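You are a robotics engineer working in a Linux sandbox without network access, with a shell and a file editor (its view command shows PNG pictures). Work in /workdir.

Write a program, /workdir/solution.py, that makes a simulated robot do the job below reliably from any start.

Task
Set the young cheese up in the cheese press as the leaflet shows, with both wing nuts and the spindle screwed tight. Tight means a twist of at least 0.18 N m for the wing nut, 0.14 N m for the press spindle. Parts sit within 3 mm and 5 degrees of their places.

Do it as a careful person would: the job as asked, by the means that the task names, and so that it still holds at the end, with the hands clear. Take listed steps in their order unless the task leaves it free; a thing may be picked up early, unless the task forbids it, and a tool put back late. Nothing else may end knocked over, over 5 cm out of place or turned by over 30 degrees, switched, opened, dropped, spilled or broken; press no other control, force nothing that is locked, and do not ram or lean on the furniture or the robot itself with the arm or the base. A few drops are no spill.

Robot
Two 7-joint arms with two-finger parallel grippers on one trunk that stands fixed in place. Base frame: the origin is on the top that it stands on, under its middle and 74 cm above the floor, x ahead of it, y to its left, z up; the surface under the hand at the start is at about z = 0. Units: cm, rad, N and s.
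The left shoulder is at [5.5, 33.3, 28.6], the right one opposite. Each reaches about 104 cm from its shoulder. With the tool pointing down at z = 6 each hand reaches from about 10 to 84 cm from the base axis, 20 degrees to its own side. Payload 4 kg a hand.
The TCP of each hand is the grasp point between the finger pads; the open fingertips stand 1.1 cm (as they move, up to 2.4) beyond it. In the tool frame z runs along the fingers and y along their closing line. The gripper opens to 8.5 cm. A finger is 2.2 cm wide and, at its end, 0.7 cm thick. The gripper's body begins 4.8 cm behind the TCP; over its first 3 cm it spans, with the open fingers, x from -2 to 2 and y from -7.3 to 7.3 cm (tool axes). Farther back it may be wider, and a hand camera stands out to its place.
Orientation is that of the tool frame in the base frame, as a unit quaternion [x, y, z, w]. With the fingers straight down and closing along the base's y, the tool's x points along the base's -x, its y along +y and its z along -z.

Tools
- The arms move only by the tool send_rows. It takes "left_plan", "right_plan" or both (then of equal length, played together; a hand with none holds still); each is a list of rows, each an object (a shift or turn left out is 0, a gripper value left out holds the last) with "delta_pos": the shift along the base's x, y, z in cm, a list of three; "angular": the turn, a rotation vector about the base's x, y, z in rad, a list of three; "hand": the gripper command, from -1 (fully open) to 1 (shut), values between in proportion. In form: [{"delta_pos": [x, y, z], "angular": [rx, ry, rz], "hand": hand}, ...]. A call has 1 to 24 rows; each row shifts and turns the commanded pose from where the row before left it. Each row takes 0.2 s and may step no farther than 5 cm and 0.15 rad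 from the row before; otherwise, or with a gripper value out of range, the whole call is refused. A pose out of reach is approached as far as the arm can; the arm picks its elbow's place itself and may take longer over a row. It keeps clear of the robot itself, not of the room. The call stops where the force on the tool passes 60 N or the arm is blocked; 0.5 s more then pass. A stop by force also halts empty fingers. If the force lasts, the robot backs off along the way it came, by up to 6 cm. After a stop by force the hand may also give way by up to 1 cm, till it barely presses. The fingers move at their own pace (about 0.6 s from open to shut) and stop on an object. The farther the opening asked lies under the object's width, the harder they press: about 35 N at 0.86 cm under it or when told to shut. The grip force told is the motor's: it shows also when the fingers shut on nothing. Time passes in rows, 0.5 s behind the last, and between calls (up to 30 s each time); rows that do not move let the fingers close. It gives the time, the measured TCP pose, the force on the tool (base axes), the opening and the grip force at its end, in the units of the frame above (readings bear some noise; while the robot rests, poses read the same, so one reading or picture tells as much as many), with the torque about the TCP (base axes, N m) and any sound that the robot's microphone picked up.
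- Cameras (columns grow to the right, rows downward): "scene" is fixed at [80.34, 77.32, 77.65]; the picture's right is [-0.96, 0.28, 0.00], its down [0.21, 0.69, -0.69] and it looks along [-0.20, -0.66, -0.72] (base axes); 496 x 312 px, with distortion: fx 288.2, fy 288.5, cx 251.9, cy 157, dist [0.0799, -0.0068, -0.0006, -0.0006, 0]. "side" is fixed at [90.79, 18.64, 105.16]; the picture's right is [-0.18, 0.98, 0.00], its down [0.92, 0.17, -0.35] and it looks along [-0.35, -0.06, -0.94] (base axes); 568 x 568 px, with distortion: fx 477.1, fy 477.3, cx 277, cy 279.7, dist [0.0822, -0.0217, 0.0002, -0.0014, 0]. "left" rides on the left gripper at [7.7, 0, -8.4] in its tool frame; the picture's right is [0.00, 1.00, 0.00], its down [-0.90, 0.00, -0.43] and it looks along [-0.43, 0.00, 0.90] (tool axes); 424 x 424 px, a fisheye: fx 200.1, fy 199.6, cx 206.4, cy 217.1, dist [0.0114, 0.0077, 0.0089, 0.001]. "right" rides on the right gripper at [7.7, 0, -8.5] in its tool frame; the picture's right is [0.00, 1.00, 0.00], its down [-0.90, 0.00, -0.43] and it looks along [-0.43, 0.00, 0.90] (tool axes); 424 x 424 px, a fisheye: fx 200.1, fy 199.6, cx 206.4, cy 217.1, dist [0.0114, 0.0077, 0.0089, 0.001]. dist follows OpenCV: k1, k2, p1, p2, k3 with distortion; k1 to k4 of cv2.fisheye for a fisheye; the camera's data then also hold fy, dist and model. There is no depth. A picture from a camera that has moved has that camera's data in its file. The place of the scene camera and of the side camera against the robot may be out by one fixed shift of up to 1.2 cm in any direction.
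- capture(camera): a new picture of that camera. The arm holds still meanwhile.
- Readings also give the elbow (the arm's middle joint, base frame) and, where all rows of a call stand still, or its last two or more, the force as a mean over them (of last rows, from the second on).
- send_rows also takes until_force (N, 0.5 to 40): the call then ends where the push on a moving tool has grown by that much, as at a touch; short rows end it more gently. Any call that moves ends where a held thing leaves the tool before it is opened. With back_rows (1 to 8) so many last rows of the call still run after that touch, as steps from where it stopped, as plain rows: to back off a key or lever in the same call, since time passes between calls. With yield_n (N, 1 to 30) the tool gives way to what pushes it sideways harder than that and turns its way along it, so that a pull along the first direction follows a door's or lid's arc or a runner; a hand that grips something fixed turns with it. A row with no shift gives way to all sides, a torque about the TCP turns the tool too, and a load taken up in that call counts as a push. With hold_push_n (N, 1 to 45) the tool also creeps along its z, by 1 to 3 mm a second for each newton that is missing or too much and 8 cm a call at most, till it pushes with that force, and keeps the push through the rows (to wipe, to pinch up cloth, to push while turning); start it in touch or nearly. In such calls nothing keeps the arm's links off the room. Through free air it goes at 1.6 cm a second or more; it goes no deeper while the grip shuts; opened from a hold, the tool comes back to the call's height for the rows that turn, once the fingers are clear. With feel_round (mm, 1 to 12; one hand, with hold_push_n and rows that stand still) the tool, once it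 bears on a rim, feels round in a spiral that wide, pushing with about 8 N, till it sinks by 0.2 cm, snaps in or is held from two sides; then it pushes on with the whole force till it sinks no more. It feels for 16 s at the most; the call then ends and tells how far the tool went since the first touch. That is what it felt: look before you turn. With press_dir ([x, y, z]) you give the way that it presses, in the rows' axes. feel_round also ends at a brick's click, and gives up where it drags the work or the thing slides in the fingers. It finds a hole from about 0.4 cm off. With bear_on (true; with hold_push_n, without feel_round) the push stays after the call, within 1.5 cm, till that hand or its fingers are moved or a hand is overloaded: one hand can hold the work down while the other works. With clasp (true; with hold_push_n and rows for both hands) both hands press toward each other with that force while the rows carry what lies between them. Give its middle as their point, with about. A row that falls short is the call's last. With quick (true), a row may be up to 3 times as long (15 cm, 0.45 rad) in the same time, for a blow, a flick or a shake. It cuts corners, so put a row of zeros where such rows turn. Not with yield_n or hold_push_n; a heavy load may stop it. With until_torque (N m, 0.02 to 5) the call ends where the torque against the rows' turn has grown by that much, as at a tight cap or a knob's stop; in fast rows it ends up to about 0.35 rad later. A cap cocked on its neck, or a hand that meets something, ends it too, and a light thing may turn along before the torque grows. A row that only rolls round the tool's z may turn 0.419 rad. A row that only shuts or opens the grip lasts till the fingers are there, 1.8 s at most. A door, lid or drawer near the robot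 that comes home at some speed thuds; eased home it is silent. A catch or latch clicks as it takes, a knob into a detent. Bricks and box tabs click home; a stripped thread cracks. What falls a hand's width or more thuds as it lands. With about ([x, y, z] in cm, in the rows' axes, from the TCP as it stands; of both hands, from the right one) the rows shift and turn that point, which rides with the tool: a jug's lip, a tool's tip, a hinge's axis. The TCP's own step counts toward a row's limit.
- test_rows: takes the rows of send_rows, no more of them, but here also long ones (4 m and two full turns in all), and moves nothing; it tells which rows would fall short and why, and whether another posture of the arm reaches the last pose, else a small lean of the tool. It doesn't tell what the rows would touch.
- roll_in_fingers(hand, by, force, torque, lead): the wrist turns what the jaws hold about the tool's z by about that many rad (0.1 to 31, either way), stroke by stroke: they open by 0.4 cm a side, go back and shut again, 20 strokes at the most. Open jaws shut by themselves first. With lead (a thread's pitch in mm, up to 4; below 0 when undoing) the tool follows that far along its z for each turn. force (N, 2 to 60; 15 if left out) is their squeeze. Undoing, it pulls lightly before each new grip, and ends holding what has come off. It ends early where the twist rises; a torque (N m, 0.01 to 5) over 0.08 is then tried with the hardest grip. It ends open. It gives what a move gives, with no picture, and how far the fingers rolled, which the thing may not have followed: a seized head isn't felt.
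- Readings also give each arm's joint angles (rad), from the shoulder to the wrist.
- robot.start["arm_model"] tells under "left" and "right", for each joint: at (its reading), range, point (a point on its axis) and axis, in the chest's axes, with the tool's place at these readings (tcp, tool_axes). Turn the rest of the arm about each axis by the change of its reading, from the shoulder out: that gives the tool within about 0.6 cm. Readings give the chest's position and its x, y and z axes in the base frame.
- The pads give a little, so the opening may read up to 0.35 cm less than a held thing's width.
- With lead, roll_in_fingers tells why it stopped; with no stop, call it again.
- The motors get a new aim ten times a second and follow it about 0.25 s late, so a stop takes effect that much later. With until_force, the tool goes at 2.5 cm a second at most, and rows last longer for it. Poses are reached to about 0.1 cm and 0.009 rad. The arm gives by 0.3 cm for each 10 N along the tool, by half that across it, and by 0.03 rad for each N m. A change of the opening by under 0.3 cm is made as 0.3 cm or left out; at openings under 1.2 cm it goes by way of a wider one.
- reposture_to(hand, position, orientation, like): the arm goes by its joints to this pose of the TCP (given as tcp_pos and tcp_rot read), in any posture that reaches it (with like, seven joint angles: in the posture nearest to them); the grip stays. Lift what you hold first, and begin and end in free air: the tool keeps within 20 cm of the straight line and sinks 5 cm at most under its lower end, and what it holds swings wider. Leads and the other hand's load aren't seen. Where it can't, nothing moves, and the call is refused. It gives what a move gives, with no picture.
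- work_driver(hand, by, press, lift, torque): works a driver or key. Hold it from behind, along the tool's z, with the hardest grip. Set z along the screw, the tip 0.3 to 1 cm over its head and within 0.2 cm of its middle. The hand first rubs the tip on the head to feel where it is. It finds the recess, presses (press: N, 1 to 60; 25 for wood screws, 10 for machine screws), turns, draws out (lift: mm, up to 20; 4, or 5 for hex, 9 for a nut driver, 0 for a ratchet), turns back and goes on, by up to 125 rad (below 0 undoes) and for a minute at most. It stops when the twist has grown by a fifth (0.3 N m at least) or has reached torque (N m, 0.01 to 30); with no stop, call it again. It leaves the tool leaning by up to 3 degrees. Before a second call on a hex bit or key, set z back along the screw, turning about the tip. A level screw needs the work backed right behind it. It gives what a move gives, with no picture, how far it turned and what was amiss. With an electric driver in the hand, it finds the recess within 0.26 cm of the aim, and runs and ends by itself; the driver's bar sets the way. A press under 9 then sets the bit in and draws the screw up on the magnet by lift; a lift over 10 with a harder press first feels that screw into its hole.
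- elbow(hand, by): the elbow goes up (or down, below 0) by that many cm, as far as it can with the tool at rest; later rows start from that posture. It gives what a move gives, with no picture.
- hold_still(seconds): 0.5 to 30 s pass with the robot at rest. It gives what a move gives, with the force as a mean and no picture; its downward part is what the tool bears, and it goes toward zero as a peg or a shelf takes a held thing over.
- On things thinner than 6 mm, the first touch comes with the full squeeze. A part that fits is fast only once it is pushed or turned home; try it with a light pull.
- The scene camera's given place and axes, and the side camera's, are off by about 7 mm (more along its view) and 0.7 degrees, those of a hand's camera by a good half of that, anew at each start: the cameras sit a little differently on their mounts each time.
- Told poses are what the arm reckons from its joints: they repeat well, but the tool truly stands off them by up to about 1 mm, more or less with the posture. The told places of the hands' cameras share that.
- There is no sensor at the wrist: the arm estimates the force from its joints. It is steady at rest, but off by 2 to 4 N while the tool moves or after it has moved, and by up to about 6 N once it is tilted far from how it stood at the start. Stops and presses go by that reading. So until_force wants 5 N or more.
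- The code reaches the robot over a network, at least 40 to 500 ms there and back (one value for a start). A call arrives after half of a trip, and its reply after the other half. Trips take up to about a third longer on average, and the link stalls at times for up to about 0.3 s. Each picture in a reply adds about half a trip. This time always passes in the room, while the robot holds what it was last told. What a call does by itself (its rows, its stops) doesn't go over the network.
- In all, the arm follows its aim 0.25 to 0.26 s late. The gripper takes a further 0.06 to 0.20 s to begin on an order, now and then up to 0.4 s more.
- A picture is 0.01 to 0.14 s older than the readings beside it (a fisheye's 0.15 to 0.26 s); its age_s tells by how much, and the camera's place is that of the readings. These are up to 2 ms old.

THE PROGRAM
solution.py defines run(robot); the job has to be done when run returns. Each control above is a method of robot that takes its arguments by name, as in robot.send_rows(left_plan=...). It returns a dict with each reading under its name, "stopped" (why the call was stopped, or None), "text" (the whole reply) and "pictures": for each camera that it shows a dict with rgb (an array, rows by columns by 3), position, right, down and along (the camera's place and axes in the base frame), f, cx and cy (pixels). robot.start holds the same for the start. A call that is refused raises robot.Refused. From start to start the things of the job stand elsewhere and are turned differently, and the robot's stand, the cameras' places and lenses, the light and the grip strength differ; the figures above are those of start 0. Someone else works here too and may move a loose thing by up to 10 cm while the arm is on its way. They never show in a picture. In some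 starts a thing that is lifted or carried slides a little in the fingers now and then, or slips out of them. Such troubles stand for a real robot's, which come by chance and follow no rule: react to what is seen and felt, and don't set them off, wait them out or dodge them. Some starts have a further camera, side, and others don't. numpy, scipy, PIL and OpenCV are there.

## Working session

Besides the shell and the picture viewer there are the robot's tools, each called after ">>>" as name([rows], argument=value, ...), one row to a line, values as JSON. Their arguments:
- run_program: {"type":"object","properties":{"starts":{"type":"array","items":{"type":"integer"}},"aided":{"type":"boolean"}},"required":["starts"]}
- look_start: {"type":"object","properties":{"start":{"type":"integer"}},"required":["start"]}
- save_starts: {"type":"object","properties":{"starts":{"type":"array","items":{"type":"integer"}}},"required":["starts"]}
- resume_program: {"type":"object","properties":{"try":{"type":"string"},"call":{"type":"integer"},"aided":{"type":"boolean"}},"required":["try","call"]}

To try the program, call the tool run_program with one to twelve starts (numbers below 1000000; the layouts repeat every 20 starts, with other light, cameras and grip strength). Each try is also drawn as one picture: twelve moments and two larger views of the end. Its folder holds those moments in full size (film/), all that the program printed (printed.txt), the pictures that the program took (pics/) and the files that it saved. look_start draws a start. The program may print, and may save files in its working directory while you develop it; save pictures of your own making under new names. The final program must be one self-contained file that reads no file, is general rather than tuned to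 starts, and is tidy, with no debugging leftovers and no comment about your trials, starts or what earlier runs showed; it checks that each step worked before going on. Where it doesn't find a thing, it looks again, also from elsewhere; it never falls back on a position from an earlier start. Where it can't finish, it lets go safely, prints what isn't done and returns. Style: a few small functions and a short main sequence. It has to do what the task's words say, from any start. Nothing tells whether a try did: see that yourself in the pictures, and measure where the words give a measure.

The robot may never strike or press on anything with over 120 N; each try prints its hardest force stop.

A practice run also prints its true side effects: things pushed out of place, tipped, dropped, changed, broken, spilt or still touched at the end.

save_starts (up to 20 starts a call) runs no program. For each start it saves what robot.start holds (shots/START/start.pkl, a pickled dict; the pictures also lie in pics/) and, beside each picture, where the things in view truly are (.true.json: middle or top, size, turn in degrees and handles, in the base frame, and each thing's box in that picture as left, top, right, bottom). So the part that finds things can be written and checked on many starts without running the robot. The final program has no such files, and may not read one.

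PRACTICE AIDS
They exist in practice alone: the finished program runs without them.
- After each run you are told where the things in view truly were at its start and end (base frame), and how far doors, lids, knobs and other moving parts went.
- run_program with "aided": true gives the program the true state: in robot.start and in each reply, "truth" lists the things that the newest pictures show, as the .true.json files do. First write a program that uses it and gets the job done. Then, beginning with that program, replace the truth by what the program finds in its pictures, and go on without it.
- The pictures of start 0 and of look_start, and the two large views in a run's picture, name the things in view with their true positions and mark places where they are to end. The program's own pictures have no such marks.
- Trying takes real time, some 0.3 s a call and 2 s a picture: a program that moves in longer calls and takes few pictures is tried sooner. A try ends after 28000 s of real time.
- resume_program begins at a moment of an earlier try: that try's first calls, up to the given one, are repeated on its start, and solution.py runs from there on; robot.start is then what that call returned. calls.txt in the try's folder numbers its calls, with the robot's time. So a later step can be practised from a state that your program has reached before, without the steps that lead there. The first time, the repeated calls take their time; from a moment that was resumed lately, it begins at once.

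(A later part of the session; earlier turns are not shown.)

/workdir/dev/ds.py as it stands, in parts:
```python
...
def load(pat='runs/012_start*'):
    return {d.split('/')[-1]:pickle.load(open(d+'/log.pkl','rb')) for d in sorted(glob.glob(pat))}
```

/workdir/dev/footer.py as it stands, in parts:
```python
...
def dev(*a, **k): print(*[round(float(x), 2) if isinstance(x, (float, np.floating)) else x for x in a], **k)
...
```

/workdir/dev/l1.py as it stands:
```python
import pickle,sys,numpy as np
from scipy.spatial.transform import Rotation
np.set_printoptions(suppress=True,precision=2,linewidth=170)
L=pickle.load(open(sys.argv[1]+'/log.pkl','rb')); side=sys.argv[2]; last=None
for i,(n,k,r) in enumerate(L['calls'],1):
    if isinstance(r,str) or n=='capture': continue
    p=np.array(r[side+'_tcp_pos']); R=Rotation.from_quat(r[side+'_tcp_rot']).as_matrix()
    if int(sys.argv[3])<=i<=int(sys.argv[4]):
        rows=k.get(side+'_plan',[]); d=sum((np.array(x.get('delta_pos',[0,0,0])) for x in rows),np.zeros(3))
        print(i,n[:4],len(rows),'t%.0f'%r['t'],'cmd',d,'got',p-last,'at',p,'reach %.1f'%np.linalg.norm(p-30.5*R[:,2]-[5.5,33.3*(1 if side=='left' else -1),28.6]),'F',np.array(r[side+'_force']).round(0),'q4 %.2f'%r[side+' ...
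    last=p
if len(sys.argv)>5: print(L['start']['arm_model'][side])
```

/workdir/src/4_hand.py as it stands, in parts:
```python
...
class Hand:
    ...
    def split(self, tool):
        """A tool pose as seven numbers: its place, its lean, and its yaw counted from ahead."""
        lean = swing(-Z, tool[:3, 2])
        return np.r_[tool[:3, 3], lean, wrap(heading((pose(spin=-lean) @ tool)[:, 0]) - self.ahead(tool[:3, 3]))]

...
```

>>> run_program(starts=[2,5,7,8,10,11,15,16,17,19], aided=true)

```text
start 2: the program ran to its end; ended at 1542 s after 716 calls; force stops 0; side effects: none; picture: runs/023_start2/film.png
truly, at the start (base frame, cm): cheese press middle [44.0, -1.7, 7.5], turned 82.0 degrees; draining disc middle [59.5, -27.7, 2.0], turned 94.0 degrees; cheese mould middle [65.1, -45.9, 3.6], turned -12.0 degrees; young cheese middle [45.5, -31.9, 3.0], turned 143.0 degrees; wooden follower middle [54.8, -38.7, 2.8], turned -8.0 degrees; crossbar middle [63.6, 32.5, 1.6], turned -126.0 degrees; press spindle middle [47.2, 31.7, 3.3], turned 52.0 degrees; wing nut middle [45.9, 14.7, 1.9], turned -154.0 degrees; wing nut middle [48.8, 39.6, 0.8], turned 22.0 degrees; spindle parts board middle [54.0, 23.5, 1.9], turned 90.0 degrees; cheese press leaflet middle [25.0, -6.0, 13.3], turned 90.0 degrees; mould parts board middle [52.5, -34.2, 0.8], turned 94.0 degrees
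truly, at the end (base frame, cm): cheese press middle [44.0, -1.7, 7.5], turned 82.0 degrees; draining disc middle [44.1, -1.7, 2.2], turned 125.0 degrees; cheese mould middle [44.0, -1.6, 5.4], turned 37.0 degrees; young cheese middle [43.8, -1.7, 4.8], turned -178.0 degrees; wooden follower middle [44.0, -1.6, 8.9], turned 46.0 degrees; crossbar middle [44.1, -1.7, 13.0], turned 82.0 degrees; press spindle middle [44.1, -1.7, 14.3], turned -165.0 degrees; wing nut middle [45.0, 5.3, 14.8], turned -161.0 degrees; wing nut middle [43.1, -8.6, 14.8], turned -94.0 degrees; mould parts board middle [52.5, -34.2, 0.8], turned 94.0 degrees; spindle parts board middle [54.0, 23.5, 1.9], turned 90.0 degrees
The cheese is set up in the press.
calls 716 shots 122 real 2338 cpu 39 mem 285

start 5: the program ran to its end; ended at 1752 s after 713 calls; force stops 0; side effects: none; picture: runs/023_start5/film.png
truly, at the start (base frame, cm): cheese press middle [44.4, 1.2, 7.5], turned 167.0 degrees; draining disc middle [56.3, -18.1, 2.0], turned 88.0 degrees; cheese mould middle [62.4, -36.6, 3.3], turned -66.0 degrees; young cheese middle [46.2, -15.0, 3.0], turned -36.0 degrees; wooden follower middle [56.0, -26.4, 2.8], turned 61.0 degrees; crossbar middle [55.5, 47.2, 1.6], turned 101.0 degrees; press spindle middle [41.3, 38.4, 3.3], turned 167.0 degrees; wing nut middle [49.2, 18.3, 1.1], turned 2.0 degrees; wing nut middle [50.1, 43.1, 1.9], turned 98.0 degrees; spindle parts board middle [48.9, 34.4, 1.9], turned 91.0 degrees; mould parts board middle [48.6, -23.9, 0.8], turned 88.0 degrees; cheese press leaflet middle [19.7, -0.8, 13.3], turned 93.0 degrees
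truly, at the end (base frame, cm): cheese press middle [44.4, 1.2, 7.5], turned 167.0 degrees; draining disc middle [44.4, 1.3, 2.2], turned 100.0 degrees; cheese mould middle [44.4, 1.2, 5.4], turned 10.0 degrees; young cheese middle [44.3, 1.2, 4.8], turned -11.0 degrees; wooden follower middle [44.4, 1.2, 8.9], turned 164.0 degrees; crossbar middle [44.4, 1.2, 13.0], turned -13.0 degrees; press spindle middle [44.4, 1.2, 14.3], turned -127.0 degrees; wing nut middle [37.6, 2.8, 14.8], turned 25.0 degrees; wing nut middle [51.2, -0.4, 14.8], turned 25.0 degrees; spindle parts board middle [48.9, 34.4, 1.9], turned 91.0 degrees; mould parts board middle [48.6, -23.9, 0.8], turned 88.0 degrees; kitchen door lever middle [17.9, -74.4, 28.1], turned to -0.0 degrees (shut 0.0, open 40.0)
truly, parts that move: kitchen door lever turns from 0 (shut) to 40 (open) degrees: -0 at the start, -0 to -0 on the way, -0 at the end
Trying the follower again: the follower slipped out of the fingers
The cheese is set up in the press.
calls 713 shots 127 real 2431 cpu 32 mem 286

start 7: the program ran to its end; ended at 633 s after 324 calls; force stops 0; side effects: none; picture: runs/023_start7/film.png
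truly, at the start (base frame, cm): cheese press middle [45.5, 1.7, 7.5], turned 146.0 degrees; draining disc middle [56.5, -24.5, 2.0], turned 90.0 degrees; cheese mould middle [32.6, -36.0, 3.3], turned -111.0 degrees; young cheese middle [45.9, -15.0, 2.5], turned 1.0 degrees; wooden follower middle [34.2, -16.7, 2.6], turned -12.0 degrees; crossbar middle [48.5, 41.3, 1.6], turned 175.0 degrees; press spindle middle [47.8, 35.5, 3.3], turned 86.0 degrees; wing nut middle [50.6, 16.4, 1.9], turned 47.0 degrees; wing nut middle [58.9, 35.4, 1.9], turned -162.0 degrees; mould parts board middle [49.0, -30.5, 0.8], turned 90.0 degrees; spindle parts board middle [51.8, 29.3, 1.9], turned 84.0 degrees; cheese press leaflet middle [19.9, 6.2, 13.3], turned 90.0 degrees
truly, at the end (base frame, cm): cheese press middle [45.5, 1.7, 7.5], turned 146.0 degrees; draining disc middle [45.4, 1.6, 2.2], turned 106.0 degrees; cheese mould middle [32.6, -36.0, 3.3], turned -111.0 degrees; young cheese middle [45.9, -15.0, 2.5], turned 1.0 degrees; wooden follower middle [34.2, -16.7, 2.6], turned -12.0 degrees; crossbar middle [48.5, 41.3, 1.6], turned 175.0 degrees; press spindle middle [47.8, 35.5, 3.3], turned 86.0 degrees; wing nut middle [50.6, 16.4, 1.9], turned 47.0 degrees; wing nut middle [58.9, 35.4, 1.9], turned -162.0 degrees; mould parts board middle [49.0, -30.5, 0.8], turned 90.0 degrees; spindle parts board middle [51.8, 29.3, 1.9], turned 84.0 degrees
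Trying the mould again: the right arm fell short of [ 31. -36.  11.]
Trying the mould again: the right arm fell short of [ 32. -36.   6.]
Trying the mould again: the right arm fell short of [ 31. -36.  11.]
Trying the mould again: the right arm fell short of [ 31. -36.  11.]
Trying the mould again: the right arm fell short of [ 32. -36.   6.]
Trying the mould again: the right arm fell short of [ 32. -36.   6.]
Trying the mould again: the right arm fell short of [ 32. -36.   6.]
Trying the mould again: the right arm fell short of [ 32. -36.   6.]
Trying the mould again: the right arm fell short of [ 32. -36.   6.]
Gave up: the mould could not be fitted. Not done: mould, cheese, follower, crossbar, wing nut, wing nut, spindle
calls 324 shots 61 real 715 cpu 31 mem 283

start 8: the program ran to its end; ended at 1562 s after 801 calls; force stops 0; side effects: none; picture: runs/023_start8/film.png
truly, at the start (base frame, cm): cheese press middle [49.9, -3.1, 7.5], turned 108.0 degrees; draining disc middle [60.1, -24.8, 2.0], turned 90.0 degrees; cheese mould middle [66.8, -37.9, 3.6], turned -124.0 degrees; young cheese middle [53.0, -20.2, 3.0], turned -3.0 degrees; wooden follower middle [49.6, -33.9, 2.8], turned -103.0 degrees; crossbar middle [51.8, 39.9, 1.6], turned -170.0 degrees; press spindle middle [45.7, 31.0, 3.3], turned 156.0 degrees; wing nut middle [52.7, 12.6, 1.1], turned -21.0 degrees; wing nut middle [54.3, 27.8, 1.9], turned 0.0 degrees; cheese press leaflet middle [27.4, 6.7, 13.3], turned 89.0 degrees; spindle parts board middle [54.0, 29.0, 1.9], turned 91.0 degrees; mould parts board middle [52.6, -30.9, 0.8], turned 90.0 degrees
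truly, at the end (base frame, cm): cheese press middle [49.8, -3.2, 7.5], turned 107.0 degrees; draining disc middle [49.7, -3.3, 2.2], turned 129.0 degrees; cheese mould middle [49.8, -3.1, 5.4], turned -155.0 degrees; young cheese middle [49.9, -3.2, 4.8], turned 34.0 degrees; wooden follower middle [49.9, -3.1, 8.9], turned -71.0 degrees; crossbar middle [49.8, -3.3, 13.0], turned 107.0 degrees; press spindle middle [44.7, 29.2, 3.1], turned 71.0 degrees; wing nut middle [47.7, 3.5, 14.8], turned 24.0 degrees; wing nut middle [51.8, -9.9, 14.8], turned 8.0 degrees; mould parts board middle [52.6, -30.9, 0.8], turned 90.0 degrees; spindle parts board middle [52.8, 27.2, 1.9], turned 97.0 degrees; cheese press leaflet middle [27.4, 6.7, 13.3], turned 89.0 degrees
Trying the cheese again: the cheese slipped out of the fingers
Trying the cheese again: the cheese slipped out of the fingers
Trying the spindle again: the hand met something on its way to the spindle
Trying the spindle again: the hand met something on its way to the spindle
Trying the spindle again: the hand met something on its way to the spindle
Trying the spindle again: the hand met something on its way to the spindle
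Trying the spindle again: the hand met something on its way to the spindle
Trying the spindle again: the hand met something on its way to the spindle
Trying the spindle again: the hand met something on its way to the spindle
Trying the spindle again: the hand met something on its way to the spindle
Trying the spindle again: the hand met something on its way to the spindle
Gave up: the spindle could not be fitted. Not done: spindle
calls 801 shots 144 real 2031 cpu 46 mem 290

start 10: the program ran to its end; ended at 1551 s after 726 calls; force stops 0; side effects: none; picture: runs/023_start10/film.png
truly, at the start (base frame, cm): cheese press middle [50.5, -3.1, 7.5], turned 15.0 degrees; draining disc middle [60.8, -25.8, 2.0], turned 87.0 degrees; cheese mould middle [49.2, -34.6, 3.6], turned -73.0 degrees; young cheese middle [44.3, -23.9, 3.0], turned -137.0 degrees; wooden follower middle [42.8, -42.4, 2.8], turned 72.0 degrees; crossbar middle [62.5, 30.5, 1.6], turned -69.0 degrees; press spindle middle [47.2, 38.6, 3.3], turned 87.0 degrees; wing nut middle [53.3, 10.4, 1.1], turned 107.0 degrees; wing nut middle [53.2, 42.7, 1.3], turned -123.0 degrees; cheese press leaflet middle [25.1, 8.2, 13.3], turned 85.0 degrees; mould parts board middle [52.9, -31.4, 0.8], turned 87.0 degrees; spindle parts board middle [54.0, 28.5, 1.9], turned 90.0 degrees
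truly, at the end (base frame, cm): cheese press middle [50.5, -3.1, 7.5], turned 15.0 degrees; draining disc middle [50.5, -3.2, 2.2], turned 137.0 degrees; cheese mould middle [50.5, -3.1, 5.4], turned -113.0 degrees; young cheese middle [50.6, -3.1, 4.8], turned -115.0 degrees; wooden follower middle [50.5, -3.1, 8.9], turned 120.0 degrees; crossbar middle [50.4, -3.1, 13.0], turned 15.0 degrees; press spindle middle [50.4, -3.1, 14.3], turned -173.0 degrees; wing nut middle [43.7, -4.9, 14.8], turned 10.0 degrees; wing nut middle [57.2, -1.3, 14.8], turned -173.0 degrees; mould parts board middle [52.9, -31.4, 0.8], turned 87.0 degrees; spindle parts board middle [54.0, 28.5, 1.9], turned 90.0 degrees; cheese press leaflet middle [25.1, 8.2, 13.3], turned 85.0 degrees
truly, parts that move: kitchen door lever turns from 0 (shut) to 40 (open) degrees: -0 at the start, -0 to -0 on the way, -0 at the end
Trying the draining disc again: the draining disc slipped out of the fingers
The cheese is set up in the press.
calls 726 shots 121 real 2255 cpu 37 mem 291

start 11: the program ran to its end; ended at 1504 s after 624 calls; force stops 0; side effects: none; picture: runs/023_start11/film.png
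truly, at the start (base frame, cm): cheese press middle [45.7, 4.1, 7.5], turned 86.0 degrees; draining disc middle [56.5, -19.5, 2.0], turned 90.0 degrees; cheese mould middle [44.0, -39.8, 3.4], turned 69.0 degrees; young cheese middle [40.9, -11.3, 2.7], turned 135.0 degrees; wooden follower middle [38.0, -28.3, 2.8], turned -75.0 degrees; crossbar middle [58.1, 41.0, 1.6], turned 65.0 degrees; press spindle middle [36.6, 50.1, 3.9], turned 113.0 degrees; wing nut middle [53.8, 18.1, 1.1], turned 164.0 degrees; wing nut middle [45.9, 43.6, 1.9], turned 134.0 degrees; spindle parts board middle [47.6, 33.9, 1.9], turned 91.0 degrees; mould parts board middle [49.0, -25.5, 0.8], turned 90.0 degrees; cheese press leaflet middle [19.6, 4.5, 13.3], turned 93.0 degrees
truly, at the end (base frame, cm): cheese press middle [45.7, 4.1, 7.5], turned 86.0 degrees; draining disc middle [45.6, 4.2, 2.2], turned 119.0 degrees; cheese mould middle [45.6, 4.2, 5.4], turned -169.0 degrees; young cheese middle [45.7, 4.2, 4.8], turned 76.0 degrees; wooden follower middle [45.6, 4.2, 8.9], turned -48.0 degrees; crossbar middle [45.6, 4.2, 13.0], turned -94.0 degrees; press spindle middle [45.6, 4.2, 14.3], turned 109.0 degrees; wing nut middle [46.2, 11.1, 14.8], turned -150.0 degrees; wing nut middle [45.1, -2.9, 14.8], turned -168.0 degrees; spindle parts board middle [47.6, 33.9, 1.9], turned 91.0 degrees; mould parts board middle [49.0, -25.5, 0.8], turned 90.0 degrees; kitchen door lever middle [17.9, -74.4, 28.1], turned to -0.0 degrees (shut 0.0, open 40.0)
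truly, parts that move: kitchen door lever turns from 0 (shut) to 40 (open) degrees: -0 at the start, -0 to -0 on the way, -0 at the end
The cheese is set up in the press.
calls 624 shots 116 real 2152 cpu 33 mem 283

start 15: the program ran to its end; ended at 1528 s after 710 calls; force stops 0; side effects: none; picture: runs/023_start15/film.png
truly, at the start (base frame, cm): cheese press middle [43.7, -5.8, 7.5], turned 83.0 degrees; draining disc middle [56.1, -26.6, 2.0], turned 85.0 degrees; cheese mould middle [55.2, -42.3, 3.6], turned -49.0 degrees; young cheese middle [47.0, -34.0, 3.0], turned 166.0 degrees; wooden follower middle [40.4, -42.1, 2.8], turned 177.0 degrees; crossbar middle [58.7, 27.1, 1.6], turned -84.0 degrees; press spindle middle [51.9, 22.3, 3.3], turned 69.0 degrees; wing nut middle [44.8, 8.3, 1.1], turned -49.0 degrees; wing nut middle [49.5, 34.5, 1.9], turned 106.0 degrees; spindle parts board middle [49.0, 23.5, 1.9], turned 90.0 degrees; mould parts board middle [48.1, -31.9, 0.8], turned 85.0 degrees; cheese press leaflet middle [19.8, -6.8, 13.3], turned 91.0 degrees
truly, at the end (base frame, cm): cheese press middle [43.7, -5.8, 7.5], turned 83.0 degrees; draining disc middle [43.8, -5.8, 2.2], turned 111.0 degrees; cheese mould middle [43.7, -5.7, 5.4], turned -82.0 degrees; young cheese middle [43.8, -5.8, 4.8], turned -153.0 degrees; wooden follower middle [43.7, -5.7, 8.9], turned -133.0 degrees; crossbar middle [43.7, -5.8, 13.0], turned -97.0 degrees; press spindle middle [43.7, -5.8, 14.3], turned -164.0 degrees; wing nut middle [42.8, -12.7, 14.8], turned 21.0 degrees; wing nut middle [44.6, 1.2, 14.8], turned -148.0 degrees; mould parts board middle [48.1, -31.9, 0.8], turned 85.0 degrees; spindle parts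 board middle [49.0, 23.5, 1.9], turned 90.0 degrees
Trying the wing nut again: the hand met something on its way to the wing nut
Trying the spindle again: stopped in row 2 (right hand): the held thing left the tool; the commanded pose is now the measured one
The cheese is set up in the press.
calls 710 shots 128 real 2236 cpu 41 mem 289

start 16: the program ran to its end; ended at 2341 s after 1112 calls; force stops 0; side effects: none; picture: runs/023_start16/film.png
truly, at the start (base frame, cm): cheese press middle [48.3, -3.0, 7.5], turned 86.0 degrees; draining disc middle [61.3, -24.2, 2.0], turned 92.0 degrees; cheese mould middle [37.5, -31.7, 3.3], turned -1.0 degrees; young cheese middle [52.1, -23.2, 3.0], turned 64.0 degrees; wooden follower middle [55.8, -41.7, 2.8], turned 1.0 degrees; crossbar middle [64.6, 30.1, 1.6], turned 92.0 degrees; press spindle middle [58.9, 33.0, 3.3], turned -68.0 degrees; wing nut middle [56.3, 18.2, 1.9], turned 34.0 degrees; wing nut middle [50.5, 39.4, 1.9], turned -55.0 degrees; cheese press leaflet middle [25.2, 2.0, 13.3], turned 83.0 degrees; spindle parts board middle [55.1, 29.7, 1.9], turned 92.0 degrees; mould parts board middle [54.0, -30.5, 0.8], turned 92.0 degrees
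truly, at the end (base frame, cm): cheese press middle [51.8, -22.3, 8.1], turned 85.0 degrees; draining disc middle [51.8, -22.5, 2.8], turned 120.0 degrees; cheese mould middle [51.8, -22.3, 6.0], turned 44.0 degrees; young cheese middle [51.9, -22.3, 5.4], turned 92.0 degrees; wooden follower middle [51.8, -22.2, 9.6], turned 55.0 degrees; crossbar middle [51.8, -22.2, 13.6], turned 85.0 degrees; press spindle middle [51.8, -22.2, 15.0], turned -177.0 degrees; wing nut middle [51.3, -29.1, 15.7], turned 7.0 degrees; wing nut middle [52.4, -15.2, 15.3], turned 42.0 degrees; mould parts board middle [54.0, -30.5, 0.8], turned 92.0 degrees; spindle parts board middle [55.1, 29.7, 1.9], turned 92.0 degrees
Trying the crossbar again: the fingers read 7.84 cm on the crossbar
Trying the spindle again: the press is not where it was
Trying the spindle again: the press is not where it was
Trying the spindle again: the press is not where it was
Trying the spindle again: the press is not where it was
Trying the spindle again: the spindle slipped out of the fingers
Gave up: the spindle was not found. Not done: spindle
calls 1112 shots 188 real 3401 cpu 138 mem 318

start 17: the program ran to its end; ended at 745 s after 350 calls; force stops 0; side effects: none; picture: runs/023_start17/film.png
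truly, at the start (base frame, cm): cheese press middle [48.9, -3.5, 7.5], turned -62.0 degrees; draining disc middle [61.5, -24.5, 2.0], turned 90.0 degrees; cheese mould middle [67.4, -44.6, 3.3], turned 9.0 degrees; young cheese middle [50.9, -22.0, 3.0], turned 48.0 degrees; wooden follower middle [40.5, -38.4, 2.8], turned -21.0 degrees; crossbar middle [62.3, 41.1, 1.6], turned 76.0 degrees; press spindle middle [45.2, 35.2, 3.3], turned -92.0 degrees; wing nut middle [49.3, 10.6, 1.1], turned -6.0 degrees; wing nut middle [46.3, 44.1, 0.8], turned 14.0 degrees; spindle parts board middle [54.0, 28.5, 1.9], turned 90.0 degrees; mould parts board middle [54.0, -30.5, 0.8], turned 90.0 degrees; cheese press leaflet middle [24.8, -1.5, 13.3], turned 83.0 degrees
truly, at the end (base frame, cm): cheese press middle [48.9, -3.5, 7.5], turned -62.0 degrees; draining disc middle [48.8, -3.4, 2.2], turned 135.0 degrees; cheese mould middle [52.3, -23.8, 3.6], turned 146.0 degrees; young cheese middle [48.5, -3.4, 4.8], turned 92.0 degrees; wooden follower middle [40.5, -38.4, 2.8], turned -21.0 degrees; crossbar middle [62.3, 41.1, 1.6], turned 76.0 degrees; press spindle middle [45.2, 35.2, 3.3], turned -92.0 degrees; wing nut middle [49.3, 10.6, 1.1], turned -6.0 degrees; wing nut middle [46.3, 44.1, 0.8], turned 14.0 degrees; mould parts board middle [54.0, -30.5, 0.8], turned 90.0 degrees; spindle parts board middle [54.0, 28.5, 1.9], turned 90.0 degrees
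Trying the cheese again: there is no room for the gripper at the cheese
Gave up: the cheese was not found. Not done: cheese, follower, crossbar, wing nut, wing nut, spindle
calls 350 shots 83 real 896 cpu 76 mem 298

start 19: the program ran to its end; ended at 1427 s after 666 calls; force stops 0; side effects: none; picture: runs/023_start19/film.png
truly, at the start (base frame, cm): cheese press middle [45.4, -3.6, 7.5], turned -1.0 degrees; draining disc middle [56.5, -29.5, 2.0], turned 90.0 degrees; cheese mould middle [34.9, -21.4, 3.3], turned -104.0 degrees; young cheese middle [46.5, -25.6, 3.0], turned -57.0 degrees; wooden follower middle [51.0, -44.9, 2.8], turned 133.0 degrees; crossbar middle [59.8, 35.8, 1.6], turned -105.0 degrees; press spindle middle [45.8, 27.8, 3.3], turned 89.0 degrees; wing nut middle [42.7, 18.7, 1.9], turned -139.0 degrees; wing nut middle [40.7, 35.0, 1.9], turned 12.0 degrees; spindle parts board middle [50.0, 25.3, 1.9], turned 92.0 degrees; mould parts board middle [49.0, -35.5, 0.8], turned 90.0 degrees; cheese press leaflet middle [19.8, -6.6, 13.3], turned 92.0 degrees
truly, at the end (base frame, cm): cheese press middle [45.4, -3.5, 7.5], turned -1.0 degrees; draining disc middle [45.5, -3.6, 2.2], turned 135.0 degrees; cheese mould middle [45.4, -3.5, 5.4], turned 180.0 degrees; young cheese middle [45.5, -3.5, 4.8], turned -38.0 degrees; wooden follower middle [45.5, -3.5, 8.9], turned -163.0 degrees; crossbar middle [45.4, -3.5, 13.0], turned 180.0 degrees; press spindle middle [45.4, -3.5, 14.3], turned -174.0 degrees; wing nut middle [52.4, -3.6, 14.8], turned -168.0 degrees; wing nut middle [38.4, -3.5, 14.8], turned -3.0 degrees; mould parts board middle [49.0, -35.5, 0.8], turned 90.0 degrees; spindle parts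 board middle [50.0, 25.3, 1.9], turned 92.0 degrees
The cheese is set up in the press.
calls 666 shots 116 real 2096 cpu 38 mem 286
```

```bash
cd /workdir
cat > dev/lg.sh <<'E'
#!/bin/bash
# lg.sh RUN from-pattern nlines
awk -v p="$2" '$0~p{f=1} f' runs/$1/dev.txt | awk '!(prev==$0){print} {prev=$0}' | sed 's/\(\[[0-9]*\/[0-9]*\]\)\{1,\}\(\[[0-9]*\/[0-9]*\]\)/\2/' | head -$3 | cut -c1-140
E
chmod +x dev/lg.sh; dev/lg.sh 023_start17 "lowered drain" 62; tail -5 tmp/mon.txt | cut -c1-150; sed -n 11,15p tmp/mon.txt
```

```text
lowered draining disc False 0.05
[117/28]  recheck press [-0.01  0.    0.  ] 0.0 0.79
  recheck draining disc [-0.05  0.04  0.06] 2.8 0.92
in place? draining disc [0.1  0.05 0.06] 2.8
[128/31]  guess mould [ 67.23 -44.06   0.58] 11 0.89
in place? mould [-45.02   2.58  -2.07] 10.7
roomiest mould 6.35 [ 67.55 -44.96   5.68   0.18   0.06  -0.    -1.02]
[135/32]  recheck mould [-0.01 -0.   -0.  ] 10.8 0.89
  last view 0.92
[138/33]  recheck mould [-0.01 -0.    0.  ] 10.9 0.88
  last view 0.83
closed mould 5.72
roomiest mould 1.36 [48.9  -3.51  7.78  0.   -0.    0.    0.66]
[146/34]  held [ 0.01 -0.03  0.  ] [ 1.5  -1.86 -0.56] 0.73
  slid [-0.66 -0.05  0.75] [-1.3  -4.6  -0.12] 0.48
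  recheck press [0.   0.01 0.  ] 0.1 0.75
[149/35]  held [ 0.01 -0.03  0.02] [ 0.47 -0.4   0.46] 0.7
  slid [-0.49 -0.12  0.54] [ 1.62  2.92 -0.6 ] 0.52
  recheck press [ 0.02 -0.01  0.  ] 0.5 0.75
settle [-0.02  0.   -0.04] [-0.2   0.35 -0.35]
lowered mould False 0.1
[165/38]  recheck press [ 0.01 -0.    0.  ] 0.0 0.8
  recheck mould [0.12 0.16 0.03] 0.4 0.9
in place? mould [ 0.03 -0.1   0.03] 0.4
[176/41]  guess cheese [ 50.87 -21.97   0.93] 0 0.89
in place? cheese [-17.37   6.89  -1.67] 0.2
roomiest cheese 4.1 [ 50.88 -21.96   6.12  -0.     0.     0.    -0.08]
[182/42]  recheck cheese [ 0.01  0.   -0.01] 0.1 0.89
  last view 0.91
[185/43]  recheck cheese [ 0.01  0.   -0.02] 0.1 0.87
  last view 0.77
closed cheese 4.73
roomiest cheese 0.46 [48.95 -3.34 10.7  -0.01  0.    0.    0.39]
[191/44]  held [-0.   -0.05  0.04] [ 0.28  0.32 -0.96] 0.71
  slid [-0.06 -0.05  0.13] [0.1  0.68 0.57] 0.7
  recheck press [-0.02 -0.05  0.  ] 0.1 0.79
  recheck mould [0.02 0.03 0.  ] 0.4 0.94
[194/45]  held [ 0.   -0.01 -0.01] [ 0.11 -0.01 -0.3 ] 0.78
  slid [-0.03 -0.01  0.04] [ 0.1   0.03 -0.02] 0.77
  recheck press [-0.01 -0.02  0.  ] 0.2 0.82
  recheck mould [0.03 0.02 0.  ] 0.4 0.87
settle [-0.03 -0.01  0.02] [0.18 0.12 0.34]
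lowered cheese False 0.03
[209/48]  recheck press [0.03 0.01 0.  ] 0.0 0.8
  recheck cheese [-0.49  0.09  0.07] 5.6 0.88
in place? cheese [0.24 0.34 0.06] 5.6
roomiest cheese 0.24 [48.59 -3.29  5.06 -0.   -0.    0.    0.56]
[216/49]  recheck cheese [-0.14  0.04 -0.04] 7.5 0.89
  last view 0.89
[219/50]  recheck cheese [-0.02  0.08  0.01] 8.0 0.83
  last view 0.58
closed cheese 5.72
Trying the cheese again: there is no room for the gripper at the cheese
[242/53]  guess cheese [ 52.74 -23.33   0.55] 8 0.61
  guess cheese [45.46  0.59  0.54] 15 0.12
  guess cheese [ 72.84 -26.8    1.93] 28 0.62
  guess cheese [ 69.12 -34.48   0.9 ] 31 0.36
  guess cheese [ 45.54 -60.31   1.63] 4 0.22
  guess cheese [ 71.42 -15.99   4.24] 77 0.43
  guess cheese [ 38.37 -39.72   1.91] 102 0.33
  guess cheese [ 51.81 -24.46   0.56] 11 0.58
[252/56]  guess cheese [ 73.46 -27.57   4.82] 93 0.18
21:19:22
Mem:            3987         533        3511          13         133        3453
20:25:22
Mem:            3987        1425        2451          13         335        2561
```

```bash
cd /workdir && dev/lg.sh 023_start16 "lowered follower" 48
```

```text
lowered follower False 0.07
[268/58]  recheck press [-0.05  0.02  0.  ] 0.1 0.74
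  recheck follower [-0.19 -0.09 -0.03] 3.0 0.72
in place? follower [-0.12  0.12 -0.04] 3.0
[282/61]  guess crossbar [64.51 30.05  0.76] 5 0.65
in place? crossbar [ 34.13 -13.86 -11.44] 4.5
roomiest crossbar 2.92 [64.44 30.06  3.18 -0.   -0.    0.    0.06]
[287/62]  recheck crossbar [-0.1   0.03 -0.  ] 1.3 0.63
  last view 0.62
[290/63]  recheck crossbar [-0.08  0.01 -0.  ] 1.5 0.64
  last view 0.71
closed crossbar 7.84
Trying the crossbar again: the fingers read 7.84 cm on the crossbar
[307/66]  guess crossbar [64.69 30.08  0.77] 5 0.64
in place? crossbar [ 34.16 -14.03 -11.44] 4.8
roomiest crossbar 0.16 [64.46 30.07  3.47  0.   -0.08  0.   -1.48]
[313/67]  recheck crossbar [-0.03  0.   -0.  ] 2.9 0.64
  last view 0.64
[316/68]  recheck crossbar [-0.02  0.01  0.01] 1.4 0.64
  last view 0.63
closed crossbar 3.2
roomiest crossbar 2.01 [48.11 -2.98 15.   -0.   -0.03  0.   -0.93]
[322/69]  held [-0.01  0.05 -0.04] [ 0.34 -0.08  0.16] 0.64
  slid [-0.32  0.08  0.28] [ 0.4  -1.04  0.24] 0.51
  recheck press [0.   0.01 0.  ] 0.1 0.86
[325/70]  held [-0.01  0.02  0.01] [ 0.35 -0.08 -0.09] 0.65
  slid [-0.36  0.05  0.39] [ 0.35 -2.41  0.27] 0.53
  recheck press [-0.01  0.03  0.  ] 0.1 0.85
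settle [0.02 0.02 0.01] [ 0.24 -0.04 -0.01]
lowered crossbar False -0.0
[339/73]  recheck press [-0.05  0.03  0.  ] 0.2 0.77
  recheck crossbar [-0.08 -0.02 -0.1 ] 0.4 0.63
in place? crossbar [-0.02  0.03 -0.1 ] 0.4
[350/76]  guess wing nut [56.19 18.24  0.82] 2 0.55
in place? wing nut [ 28.78  -6.29 -12.98] 2.0
roomiest wing nut 3.8 [56.16 18.15  3.67  0.03 -0.01  0.    0.88]
[357/77]  recheck wing nut [-0.03  0.01 -0.01] 1.3 0.54
  last view 0.53
[360/78]  recheck wing nut [0.   0.01 0.  ] 1.3 0.56
  last view 0.63
closed wing nut 1.8
roomiest wing nut 0.99 [47.57 -9.99 17.39  0.    0.01 -0.    1.51]
[366/79]  held [-0.   -0.11  0.04] [-0.08  0.67 -0.52] 0.57
  slid [-0.11 -0.06 -0.04] [-0.85 18.79  0.27] 0.48
  recheck press [0.06 0.01 0.  ] 0.3 0.79
[369/80]  held [-0.   -0.01 -0.  ] [0.25 0.25 0.42] 0.49
  slid [-0.1   0.    0.14] [0.15 0.02 0.49] 0.48
  recheck press [0.06 0.01 0.  ] 0.2 0.77
```

```bash
cd /workdir && tac runs/023_start16/dev.txt | awk '{print} /stroke/{c++} c&&0{exit}' >/dev/null; n=$(grep -n "guess spindle" runs/023_start16/dev.txt | sed -n '1,60p' | awk -F: '$1>200{print $1; exit}'); sed -n "$((n-3)),\$p" runs/023_start16/dev.txt | awk '!(prev==$0){print} {prev=$0}' | sed 's/\(\[[0-9]*\/[0-9]*\]\)\{1,\}\(\[[0-9]*\/[0-9]*\]\)/\2/' | head -75 | cut -c1-150
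```

```text
    twist 0.3    twist 0.37    twist 0.49    twist 0.57[724/114]  recheck press [-0.07 -0.03  0.  ] 0.3 0.79
  recheck wing nut [ 0.03  0.01 -0.04] 2.0 0.41
in place? wing nut [-0.02  0.03 -0.04] 2.0
[735/117]  guess spindle [59.25 28.91  3.1 ] 90 0.69
in place? spindle [ 38.19  -5.84 -13.42] 89.8
roomiest spindle 4.84 [57.89 32.45  4.63  0.    0.   -0.   -1.19]
[742/118]  recheck spindle [ 0.05  0.04 -0.11] 89.0 0.69
  last view 0.68
[745/119]  recheck spindle [0.01 0.01 0.01] 89.0 0.67
  last view 0.58
closed spindle 0.92
[759/121]  held [-0.   -0.04 -0.12] [-0.06  1.17  0.78] 0.6
  slid [ 0.01 -0.04 -0.14] [-0.1   2.04  1.16] 0.6
  recheck spindle [0.09 0.17 0.1 ] 47.8 0.6
[763/122]  recheck spindle [ 0.01 -0.08 -0.03] 47.2 0.66
  last view 0.75
closed spindle 4.64
roomiest spindle 3.82 [48.08 -2.97 19.47 -0.    0.01  0.    1.37]
[773/123]  held [ 0.   -0.04  0.02] [-0.2  -1.28  0.1 ] 0.56
  slid [-0.15 -0.02  0.24] [ 0.13 -2.2  -0.08] 0.53
  recheck press [ 0.09 -0.1   0.  ] 1.8 0.7
  recheck crossbar [ 0.02  0.45 -0.  ] 0.4 0.6
[776/124]  held [ 0.    0.03 -0.01] [-0.59 -0.54  0.27] 0.54
  slid [-0.04  0.03  0.05] [-0.6  -0.91  0.32] 0.55
  recheck press [0.05 0.51 0.  ] 2.1 0.73
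  recheck crossbar [-0.05  0.01  0.  ] 0.4 0.61
settle [ 0.    0.03 -0.03] [0.01 0.08 0.22]
lowered spindle True -0.15
[791/127]  recheck press [0.02 0.56 0.  ] 2.2 0.73
  recheck spindle [-0.18 -0.04 -0.26] 0.4 0.59
in place? spindle [-0.25 -0.1   0.65] 0.4
roomiest spindle 4.1 [48.09 -3.03 19.61  0.    0.   -0.    1.4 ]
[796/128]  recheck spindle [-0.03 -0.06 -0.01] 0.6 0.63
  last view 0.7
[799/129]  recheck spindle [-0.03 -0.    0.03] 0.8 0.63
  last view 0.65
  stroke 0 [ 0.22 -0.04  0.05] -0.18 -0.09 4.64 False
  stroke 1 [ 0.24 -0.05  0.04] -0.23 0.01 4.64 True
    twist 0.24    twist 0.23    twist 0.16    twist 0.06    twist 0.0    twist 0.02  stroke 2 [ 0.21 -0.05  0.04] -0.25 -0.1 4.61 False
  stroke 3 [ 0.23 -0.07  0.08] -0.12 -0.17 4.61 False
  stroke 4 [ 0.17 -0.02  0.01] -0.2 -0.02 4.61 False
  stroke 5 [ 0.23 -0.05  0.09] -0.17 -0.22 4.61 False
  stroke 6 [ 0.2  -0.03  0.01] -0.18 -0.23 4.61 False
  stroke 7 [0.18 0.   0.09] -0.14 0.04 4.61 True
    twist 0.18    twist 0.19    twist 0.1    twist 0.05    twist -0.07    twist -0.03  stroke 8 [ 0.21 -0.05  0.05] -0.11 -0.07 4.61 False
  stroke 9 [0.11 0.02 0.1 ] -0.18 -0.19 4.61 False
  stroke 10 [ 0.14 -0.01  0.05] -0.1 -0.11 4.61 False
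  stroke 11 [ 0.17 -0.01  0.04] -0.26 -0.12 4.61 True
    twist 0.14    twist 0.11    twist 0.08    twist 0.17    twist 0.14    twist 0.07  stroke 12 [0.15 0.   0.  ] -0.22 -0.19 4.61 False
  stroke 13 [ 0.18 -0.01  0.05] -0.17 -0.24 4.61 False
  stroke 14 [ 0.05 -0.07  0.03] -0.19 -0.32 4.64 True
    twist -0.13    twist 0.48    twist 0.58[857/132]  recheck press [0.07 0.24 0.  ] 0.2 0.77
  recheck spindle [ 0.15  0.12 -0.13] 0.8 0.6
in place? spindle [-0.47 -0.07 -0.11] 0.8
roomiest spindle 1.57 [48.1  -3.05 18.44  0.01 -0.01  0.   -0.15]
[862/133]  recheck spindle [ 0.07 -0.06  0.01] 1.0 0.61
  last view 0.63
[865/134]  recheck spindle [ 0.   -0.03  0.01] 1.1 0.63
  last view 0.68
closed spindle 4.61
roomiest spindle 3.86 [48.08 -2.54 19.53 -0.    0.    0.    1.39]
[872/135]  held [ 0.01 -0.04  0.12] [ 0.08 -1.58 -0.81] 0.5
  slid [-0.15  0.    0.33] [-0.98 -3.56 -2.09] 0.47
  recheck press [ 0.14 -0.4   0.  ] 0.4 0.01
  guess press [49.27 -3.33  0.  ] 0 0.35
  guess press [49.54 -3.11 -0.  ] 0 0.34
  guess press [47.52 -3.9  -0.  ] 0 0.24
  guess press [ 33.28 -30.32   0.  ] 0 0.14
  guess press [ 75.26 -37.07   0.  ] 0 0.07
Trying the spindle again: the press is not where it was
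[889/138]  guess spindle [ 51.44 -22.85  11.44] 1 0.67
in place? spindle [-20.09  -4.61   1.01] 1.1
roomiest spindle 8.65 [ 51.31 -22.94  19.56   0.01  -0.02   0.     0.24]
[895/139]  recheck spindle [-0.02 -0.01  0.  ] 0.9 0.66
  last view 0.62
```

```bash
cd /workdir && dev/lg.sh 023_start7 "in place. drain.*0\.[0-9]*\] " 3 >/dev/null; grep -n "mould" runs/023_start7/dev.txt | sed -n '2,12p' | cut -c1-140; python3 - <<'E'
import pickle,numpy as np
np.set_printoptions(suppress=True,precision=2,linewidth=170)
L=pickle.load(open('runs/023_start7/log.pkl','rb'))
for j in L['start']['arm_model']['right']['joints'] if 'joints' in L['start']['arm_model']['right'] else []: print(j)
for i in range(120,150):
    n,k,r=L['calls'][i-1]
    if n=='send_rows' and 'right_plan' in k:
        print(i,len(k['right_plan']),sum(np.array(x.get('delta_pos',[0,0,0])) for x in k['right_plan']),np.array(r['right_tcp_pos']),np.array(r['right_joint angles']),np.array(r['right_elbow']).round(0),r['stopped'], [l[:150] for l in r['text'].split('\n') if 'short' in l or 'reach' in l])
E
python3 dev/l1.py runs/023_start16 right 865 872
```

```text
41:[119/29][122/30][125/31]  guess mould [ 33.22 -36.06   0.64] 12 0.91
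42:in place? mould [-10.01  38.51  -2.02] 11.7
43:roomiest mould 6.15 [ 32.17 -36.06   5.72  -0.    -0.2    0.    -0.06]
44:Trying the mould again: the right arm fell short of [ 31. -36.  11.]
45:[140/32][143/33][146/34]  guess mould [ 33.24 -36.07   0.64] 12 0.92
46:in place? mould [-10.04  38.5   -2.02] 11.8
47:roomiest mould 6.32 [ 32.19 -36.07   5.72  -0.    -0.21   0.     0.07]
48:[152/35]  recheck mould [0.   0.01 0.  ] 11.8 0.92
50:Trying the mould again: the right arm fell short of [ 32. -36.   6.]
51:[163/36][166/37][169/38]  guess mould [ 33.25 -36.08   0.61] 12 0.91
52:in place? mould [-10.04  38.51  -2.05] 11.8
120 22 [-0.01 -0.05  0.05] [ 32.75 -36.15  11.1 ] [ 0.02  0.27  0.18  2.35 -0.09  0.53  0.11] [ 17. -33.  69.] None []
123 22 [-0.08 -0.01  0.01] [ 32.61 -36.15  11.1 ] [ 0.47  0.3   0.73  2.37 -0.38  0.57 -1.54] [ 18. -28.  69.] None []
126 2 [0 0 0] [ 32.62 -36.15  11.1 ] [ 0.47  0.3   0.73  2.37 -0.38  0.57 -1.54] [ 18. -28.  69.] None []
127 2 [0.   0.   0.84] [ 32.65 -36.17  11.9 ] [ 0.5   0.28  0.76  2.36 -0.34  0.6  -1.58] [ 17. -28.  69.] None []
128 24 [-1.49  0.11  0.04] [ 31.17 -36.04  11.96] [-1.16  0.34 -1.2   2.53  0.87  0.41 -0.95] [ 10. -46.  68.] None []
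129 4 [-0.01 -0.02 -1.34] [ 31.26 -36.04  11.62] [-1.22  0.62 -1.51  2.53  1.19  0.72 -1.37] [ 13. -56.  63.] None ['right hand out of reach, approached as far as the arm can: row 2 (row 2: joint 4 at its end (1 is at the shoulder); short by 0.7 cm and 0.0 rad)']
132 2 [0 0 0] [ 31.26 -36.04  11.63] [-1.22  0.62 -1.51  2.53  1.19  0.72 -1.37] [ 13. -56.  63.] None []
133 7 [-1.2   0.03  5.88] [ 30.   -36.04  17.47] [-1.5   0.62 -1.9   2.44  0.88  0.93 -1.13] [  6. -57.  63.] None []
135 2 [0 0 0] [ 30.   -36.04  17.46] [-1.5   0.62 -1.9   2.44  0.88  0.93 -1.13] [  6. -57.  63.] None []
136 24 [ 2.63 -0.02 -6.02] [ 32.68 -36.06  11.49] [-0.82  0.39 -0.89  2.33  0.53  0.63 -2.58] [ 16. -45.  68.] None []
137 1 [0 0 0] [ 32.67 -36.06  11.49] [-0.82  0.39 -0.89  2.33  0.54  0.63 -2.58] [ 16. -45.  68.] None []
138 2 [-0.04 -0.   -0.39] [ 32.59 -36.01  11.06] [-0.81  0.41 -0.87  2.33  0.54  0.62 -2.59] [ 17. -45.  67.] None []
141 22 [ 0.03 -0.05  0.04] [ 32.64 -36.07  11.04] [-1.05  0.75 -1.41  2.32  0.97  0.96 -1.11] [ 19. -58.  60.] None []
144 22 [-0.02  0.02  0.07] [ 32.62 -36.02  11.13] [-1.02  1.14 -1.75  2.32  1.13  1.4   0.6 ] [ 25. -66.  47.] None []
147 2 [0 0 0] [ 32.63 -36.03  11.14] [-1.02  1.14 -1.75  2.32  1.13  1.4   0.6 ] [ 25. -66.  47.] None []
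148 2 [0.   0.   0.69] [ 32.61 -36.03  11.75] [-1.03  1.14 -1.77  2.31  1.11  1.42  0.61] [ 24. -66.  47.] None []
149 24 [-1.45 -0.04  0.08] [ 31.21 -36.03  11.77] [-1.22  0.69 -1.58  2.53  1.21  0.82 -1.3 ] [ 14. -58.  61.] None []
866 send 2 t1781 cmd [0. 0. 0.] got [ 0.01 -0.03  0.  ] at [48.12 -3.06 18.54] reach 55.7 F [ 0. -0. -0.] q4 1.45 
867 send 6 t1784 cmd [0. 0. 3.] got [0.05 0.04 2.96] at [48.17 -3.02 21.5 ] reach 57.4 F [  0.   0. -32.] q4 1.38 
868 send 3 t1785 cmd [0.   0.   4.27] got [0.12 0.05 4.54] at [48.29 -2.97 26.04] reach 59.3 F [  1.  -0. -30.] q4 1.29 
869 send 18 t1790 cmd [-0.21  0.43 -0.27] got [-0.41  0.32 -0.57] at [47.88 -2.65 25.47] reach 59.5 F [  0.  -1. -32.] q4 1.27 
870 send 2 t1791 cmd [0.2  0.11 0.3 ] got [0.2  0.11 0.34] at [48.08 -2.54 25.81] reach 59.6 F [  0.  -1. -32.] q4 1.26 
871 hold 0 t1792 cmd [0. 0. 0.] got [ 0.04 -0.03  0.02] at [48.12 -2.57 25.83] reach 59.7 F [  0.  -1. -33.] q4 1.26 awk: warning: escape sequence `\.' treated as plain `.'
awk: warning: escape sequence `\]' treated as plain `]'
```

```bash
cd /workdir && for r in runs/023_*; do echo -n "$r: "; grep -h "^lowered\|^felt" $r/dev.txt | sed 's/lowered //; s/draining //; s/wing //; s/False/F/; s/True/T/' | tr '\n' ';' | tr -s ' '; echo; done; grep -h "in place" runs/023_*/dev.txt | awk '!(prev==$0){print} {prev=$0}' | python3 -c "
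import sys,re,numpy as np
from collections import defaultdict
d=defaultdict(list)
for l in sys.stdin:
    m=re.match(r'in place\? (.*) \[(.*)\] (.*)',l); v=np.array(m[2].split(),float)
    if np.hypot(*v[:2])<1: d[m[1]+(' up' if v[2]>.4 else '')].append([np.hypot(*v[:2]),v[2],float(m[3])])
for k,v in d.items(): v=np.array(v); print(k,len(v),'lat max',v[:,0].max().round(2),'z',v[:,1].min(),v[:,1].max(),'tilt',v[:,2].max())
"
```

```text
runs/023_start10: disc F 0.03;mould F 0.06;cheese F -0.03;follower F 0.03;crossbar F 0.06;nut T 0.03;nut T 0.15;spindle T 0.01;
runs/023_start11: disc F 0.06;mould F 0.01;cheese F 0.06;follower F 0.02;crossbar T 0.3;felt [-0.05 -0.03 -0.42] -0.12;nut T -0.27;nut T -0.01;spindle F -0.18;
runs/023_start15: disc F 0.07;mould F 0.04;cheese F 0.08;follower F 0.04;crossbar F 0.03;nut F -0.21;nut F -0.25;spindle F -0.13;
runs/023_start16: disc F 0.18;mould F 0.11;cheese F 0.07;follower F 0.07;crossbar F -0.0;nut T -0.02;nut T -0.01;spindle T -0.15;
runs/023_start17: disc F 0.05;mould F 0.1;cheese F 0.03;
runs/023_start19: disc F 0.11;mould F 0.06;cheese F 0.07;follower F 0.12;crossbar F 0.0;nut T 0.09;nut T 0.12;spindle T 0.08;
runs/023_start2: disc F 0.14;mould F -0.0;cheese F 0.01;follower F 0.07;crossbar F 0.04;nut T 0.28;felt [ 0.06 0.11 -0.22] 0.05;nut T 0.23;felt [ 0.05 -0.01 -0.32] -0.08;spindle T -0.13;
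runs/023_start5: disc F 0.06;mould F -0.03;cheese F 0.06;follower F 0.14;crossbar T 1.03;felt [ 0.09 0. -1. ] 0.03;nut T 0.04;nut T 0.06;spindle T -0.1;
runs/023_start7: disc F 0.13;
runs/023_start8: disc F 0.17;mould F -0.0;cheese F 0.02;follower F 0.06;crossbar F 0.06;nut T 0.4;felt [-0.3 -0.04 -0.43] -0.03;nut T 0.07;
draining disc 10 lat max 0.13 z 0.02 0.15 tilt 2.8
mould 9 lat max 0.14 z -0.04 0.13 tilt 0.9
cheese 9 lat max 0.42 z -0.08 0.08 tilt 5.6
follower 8 lat max 0.19 z -0.04 0.11 tilt 3.0
crossbar 8 lat max 0.09 z -0.13 0.03 tilt 2.7
wing nut up 16 lat max 0.11 z 0.55 0.71 tilt 13.1
wing nut 17 lat max 0.07 z -0.22 0.0 tilt 5.9
spindle up 7 lat max 0.27 z 0.65 0.82 tilt 0.9
spindle 7 lat max 0.48 z -0.11 0.09 tilt 0.8
```

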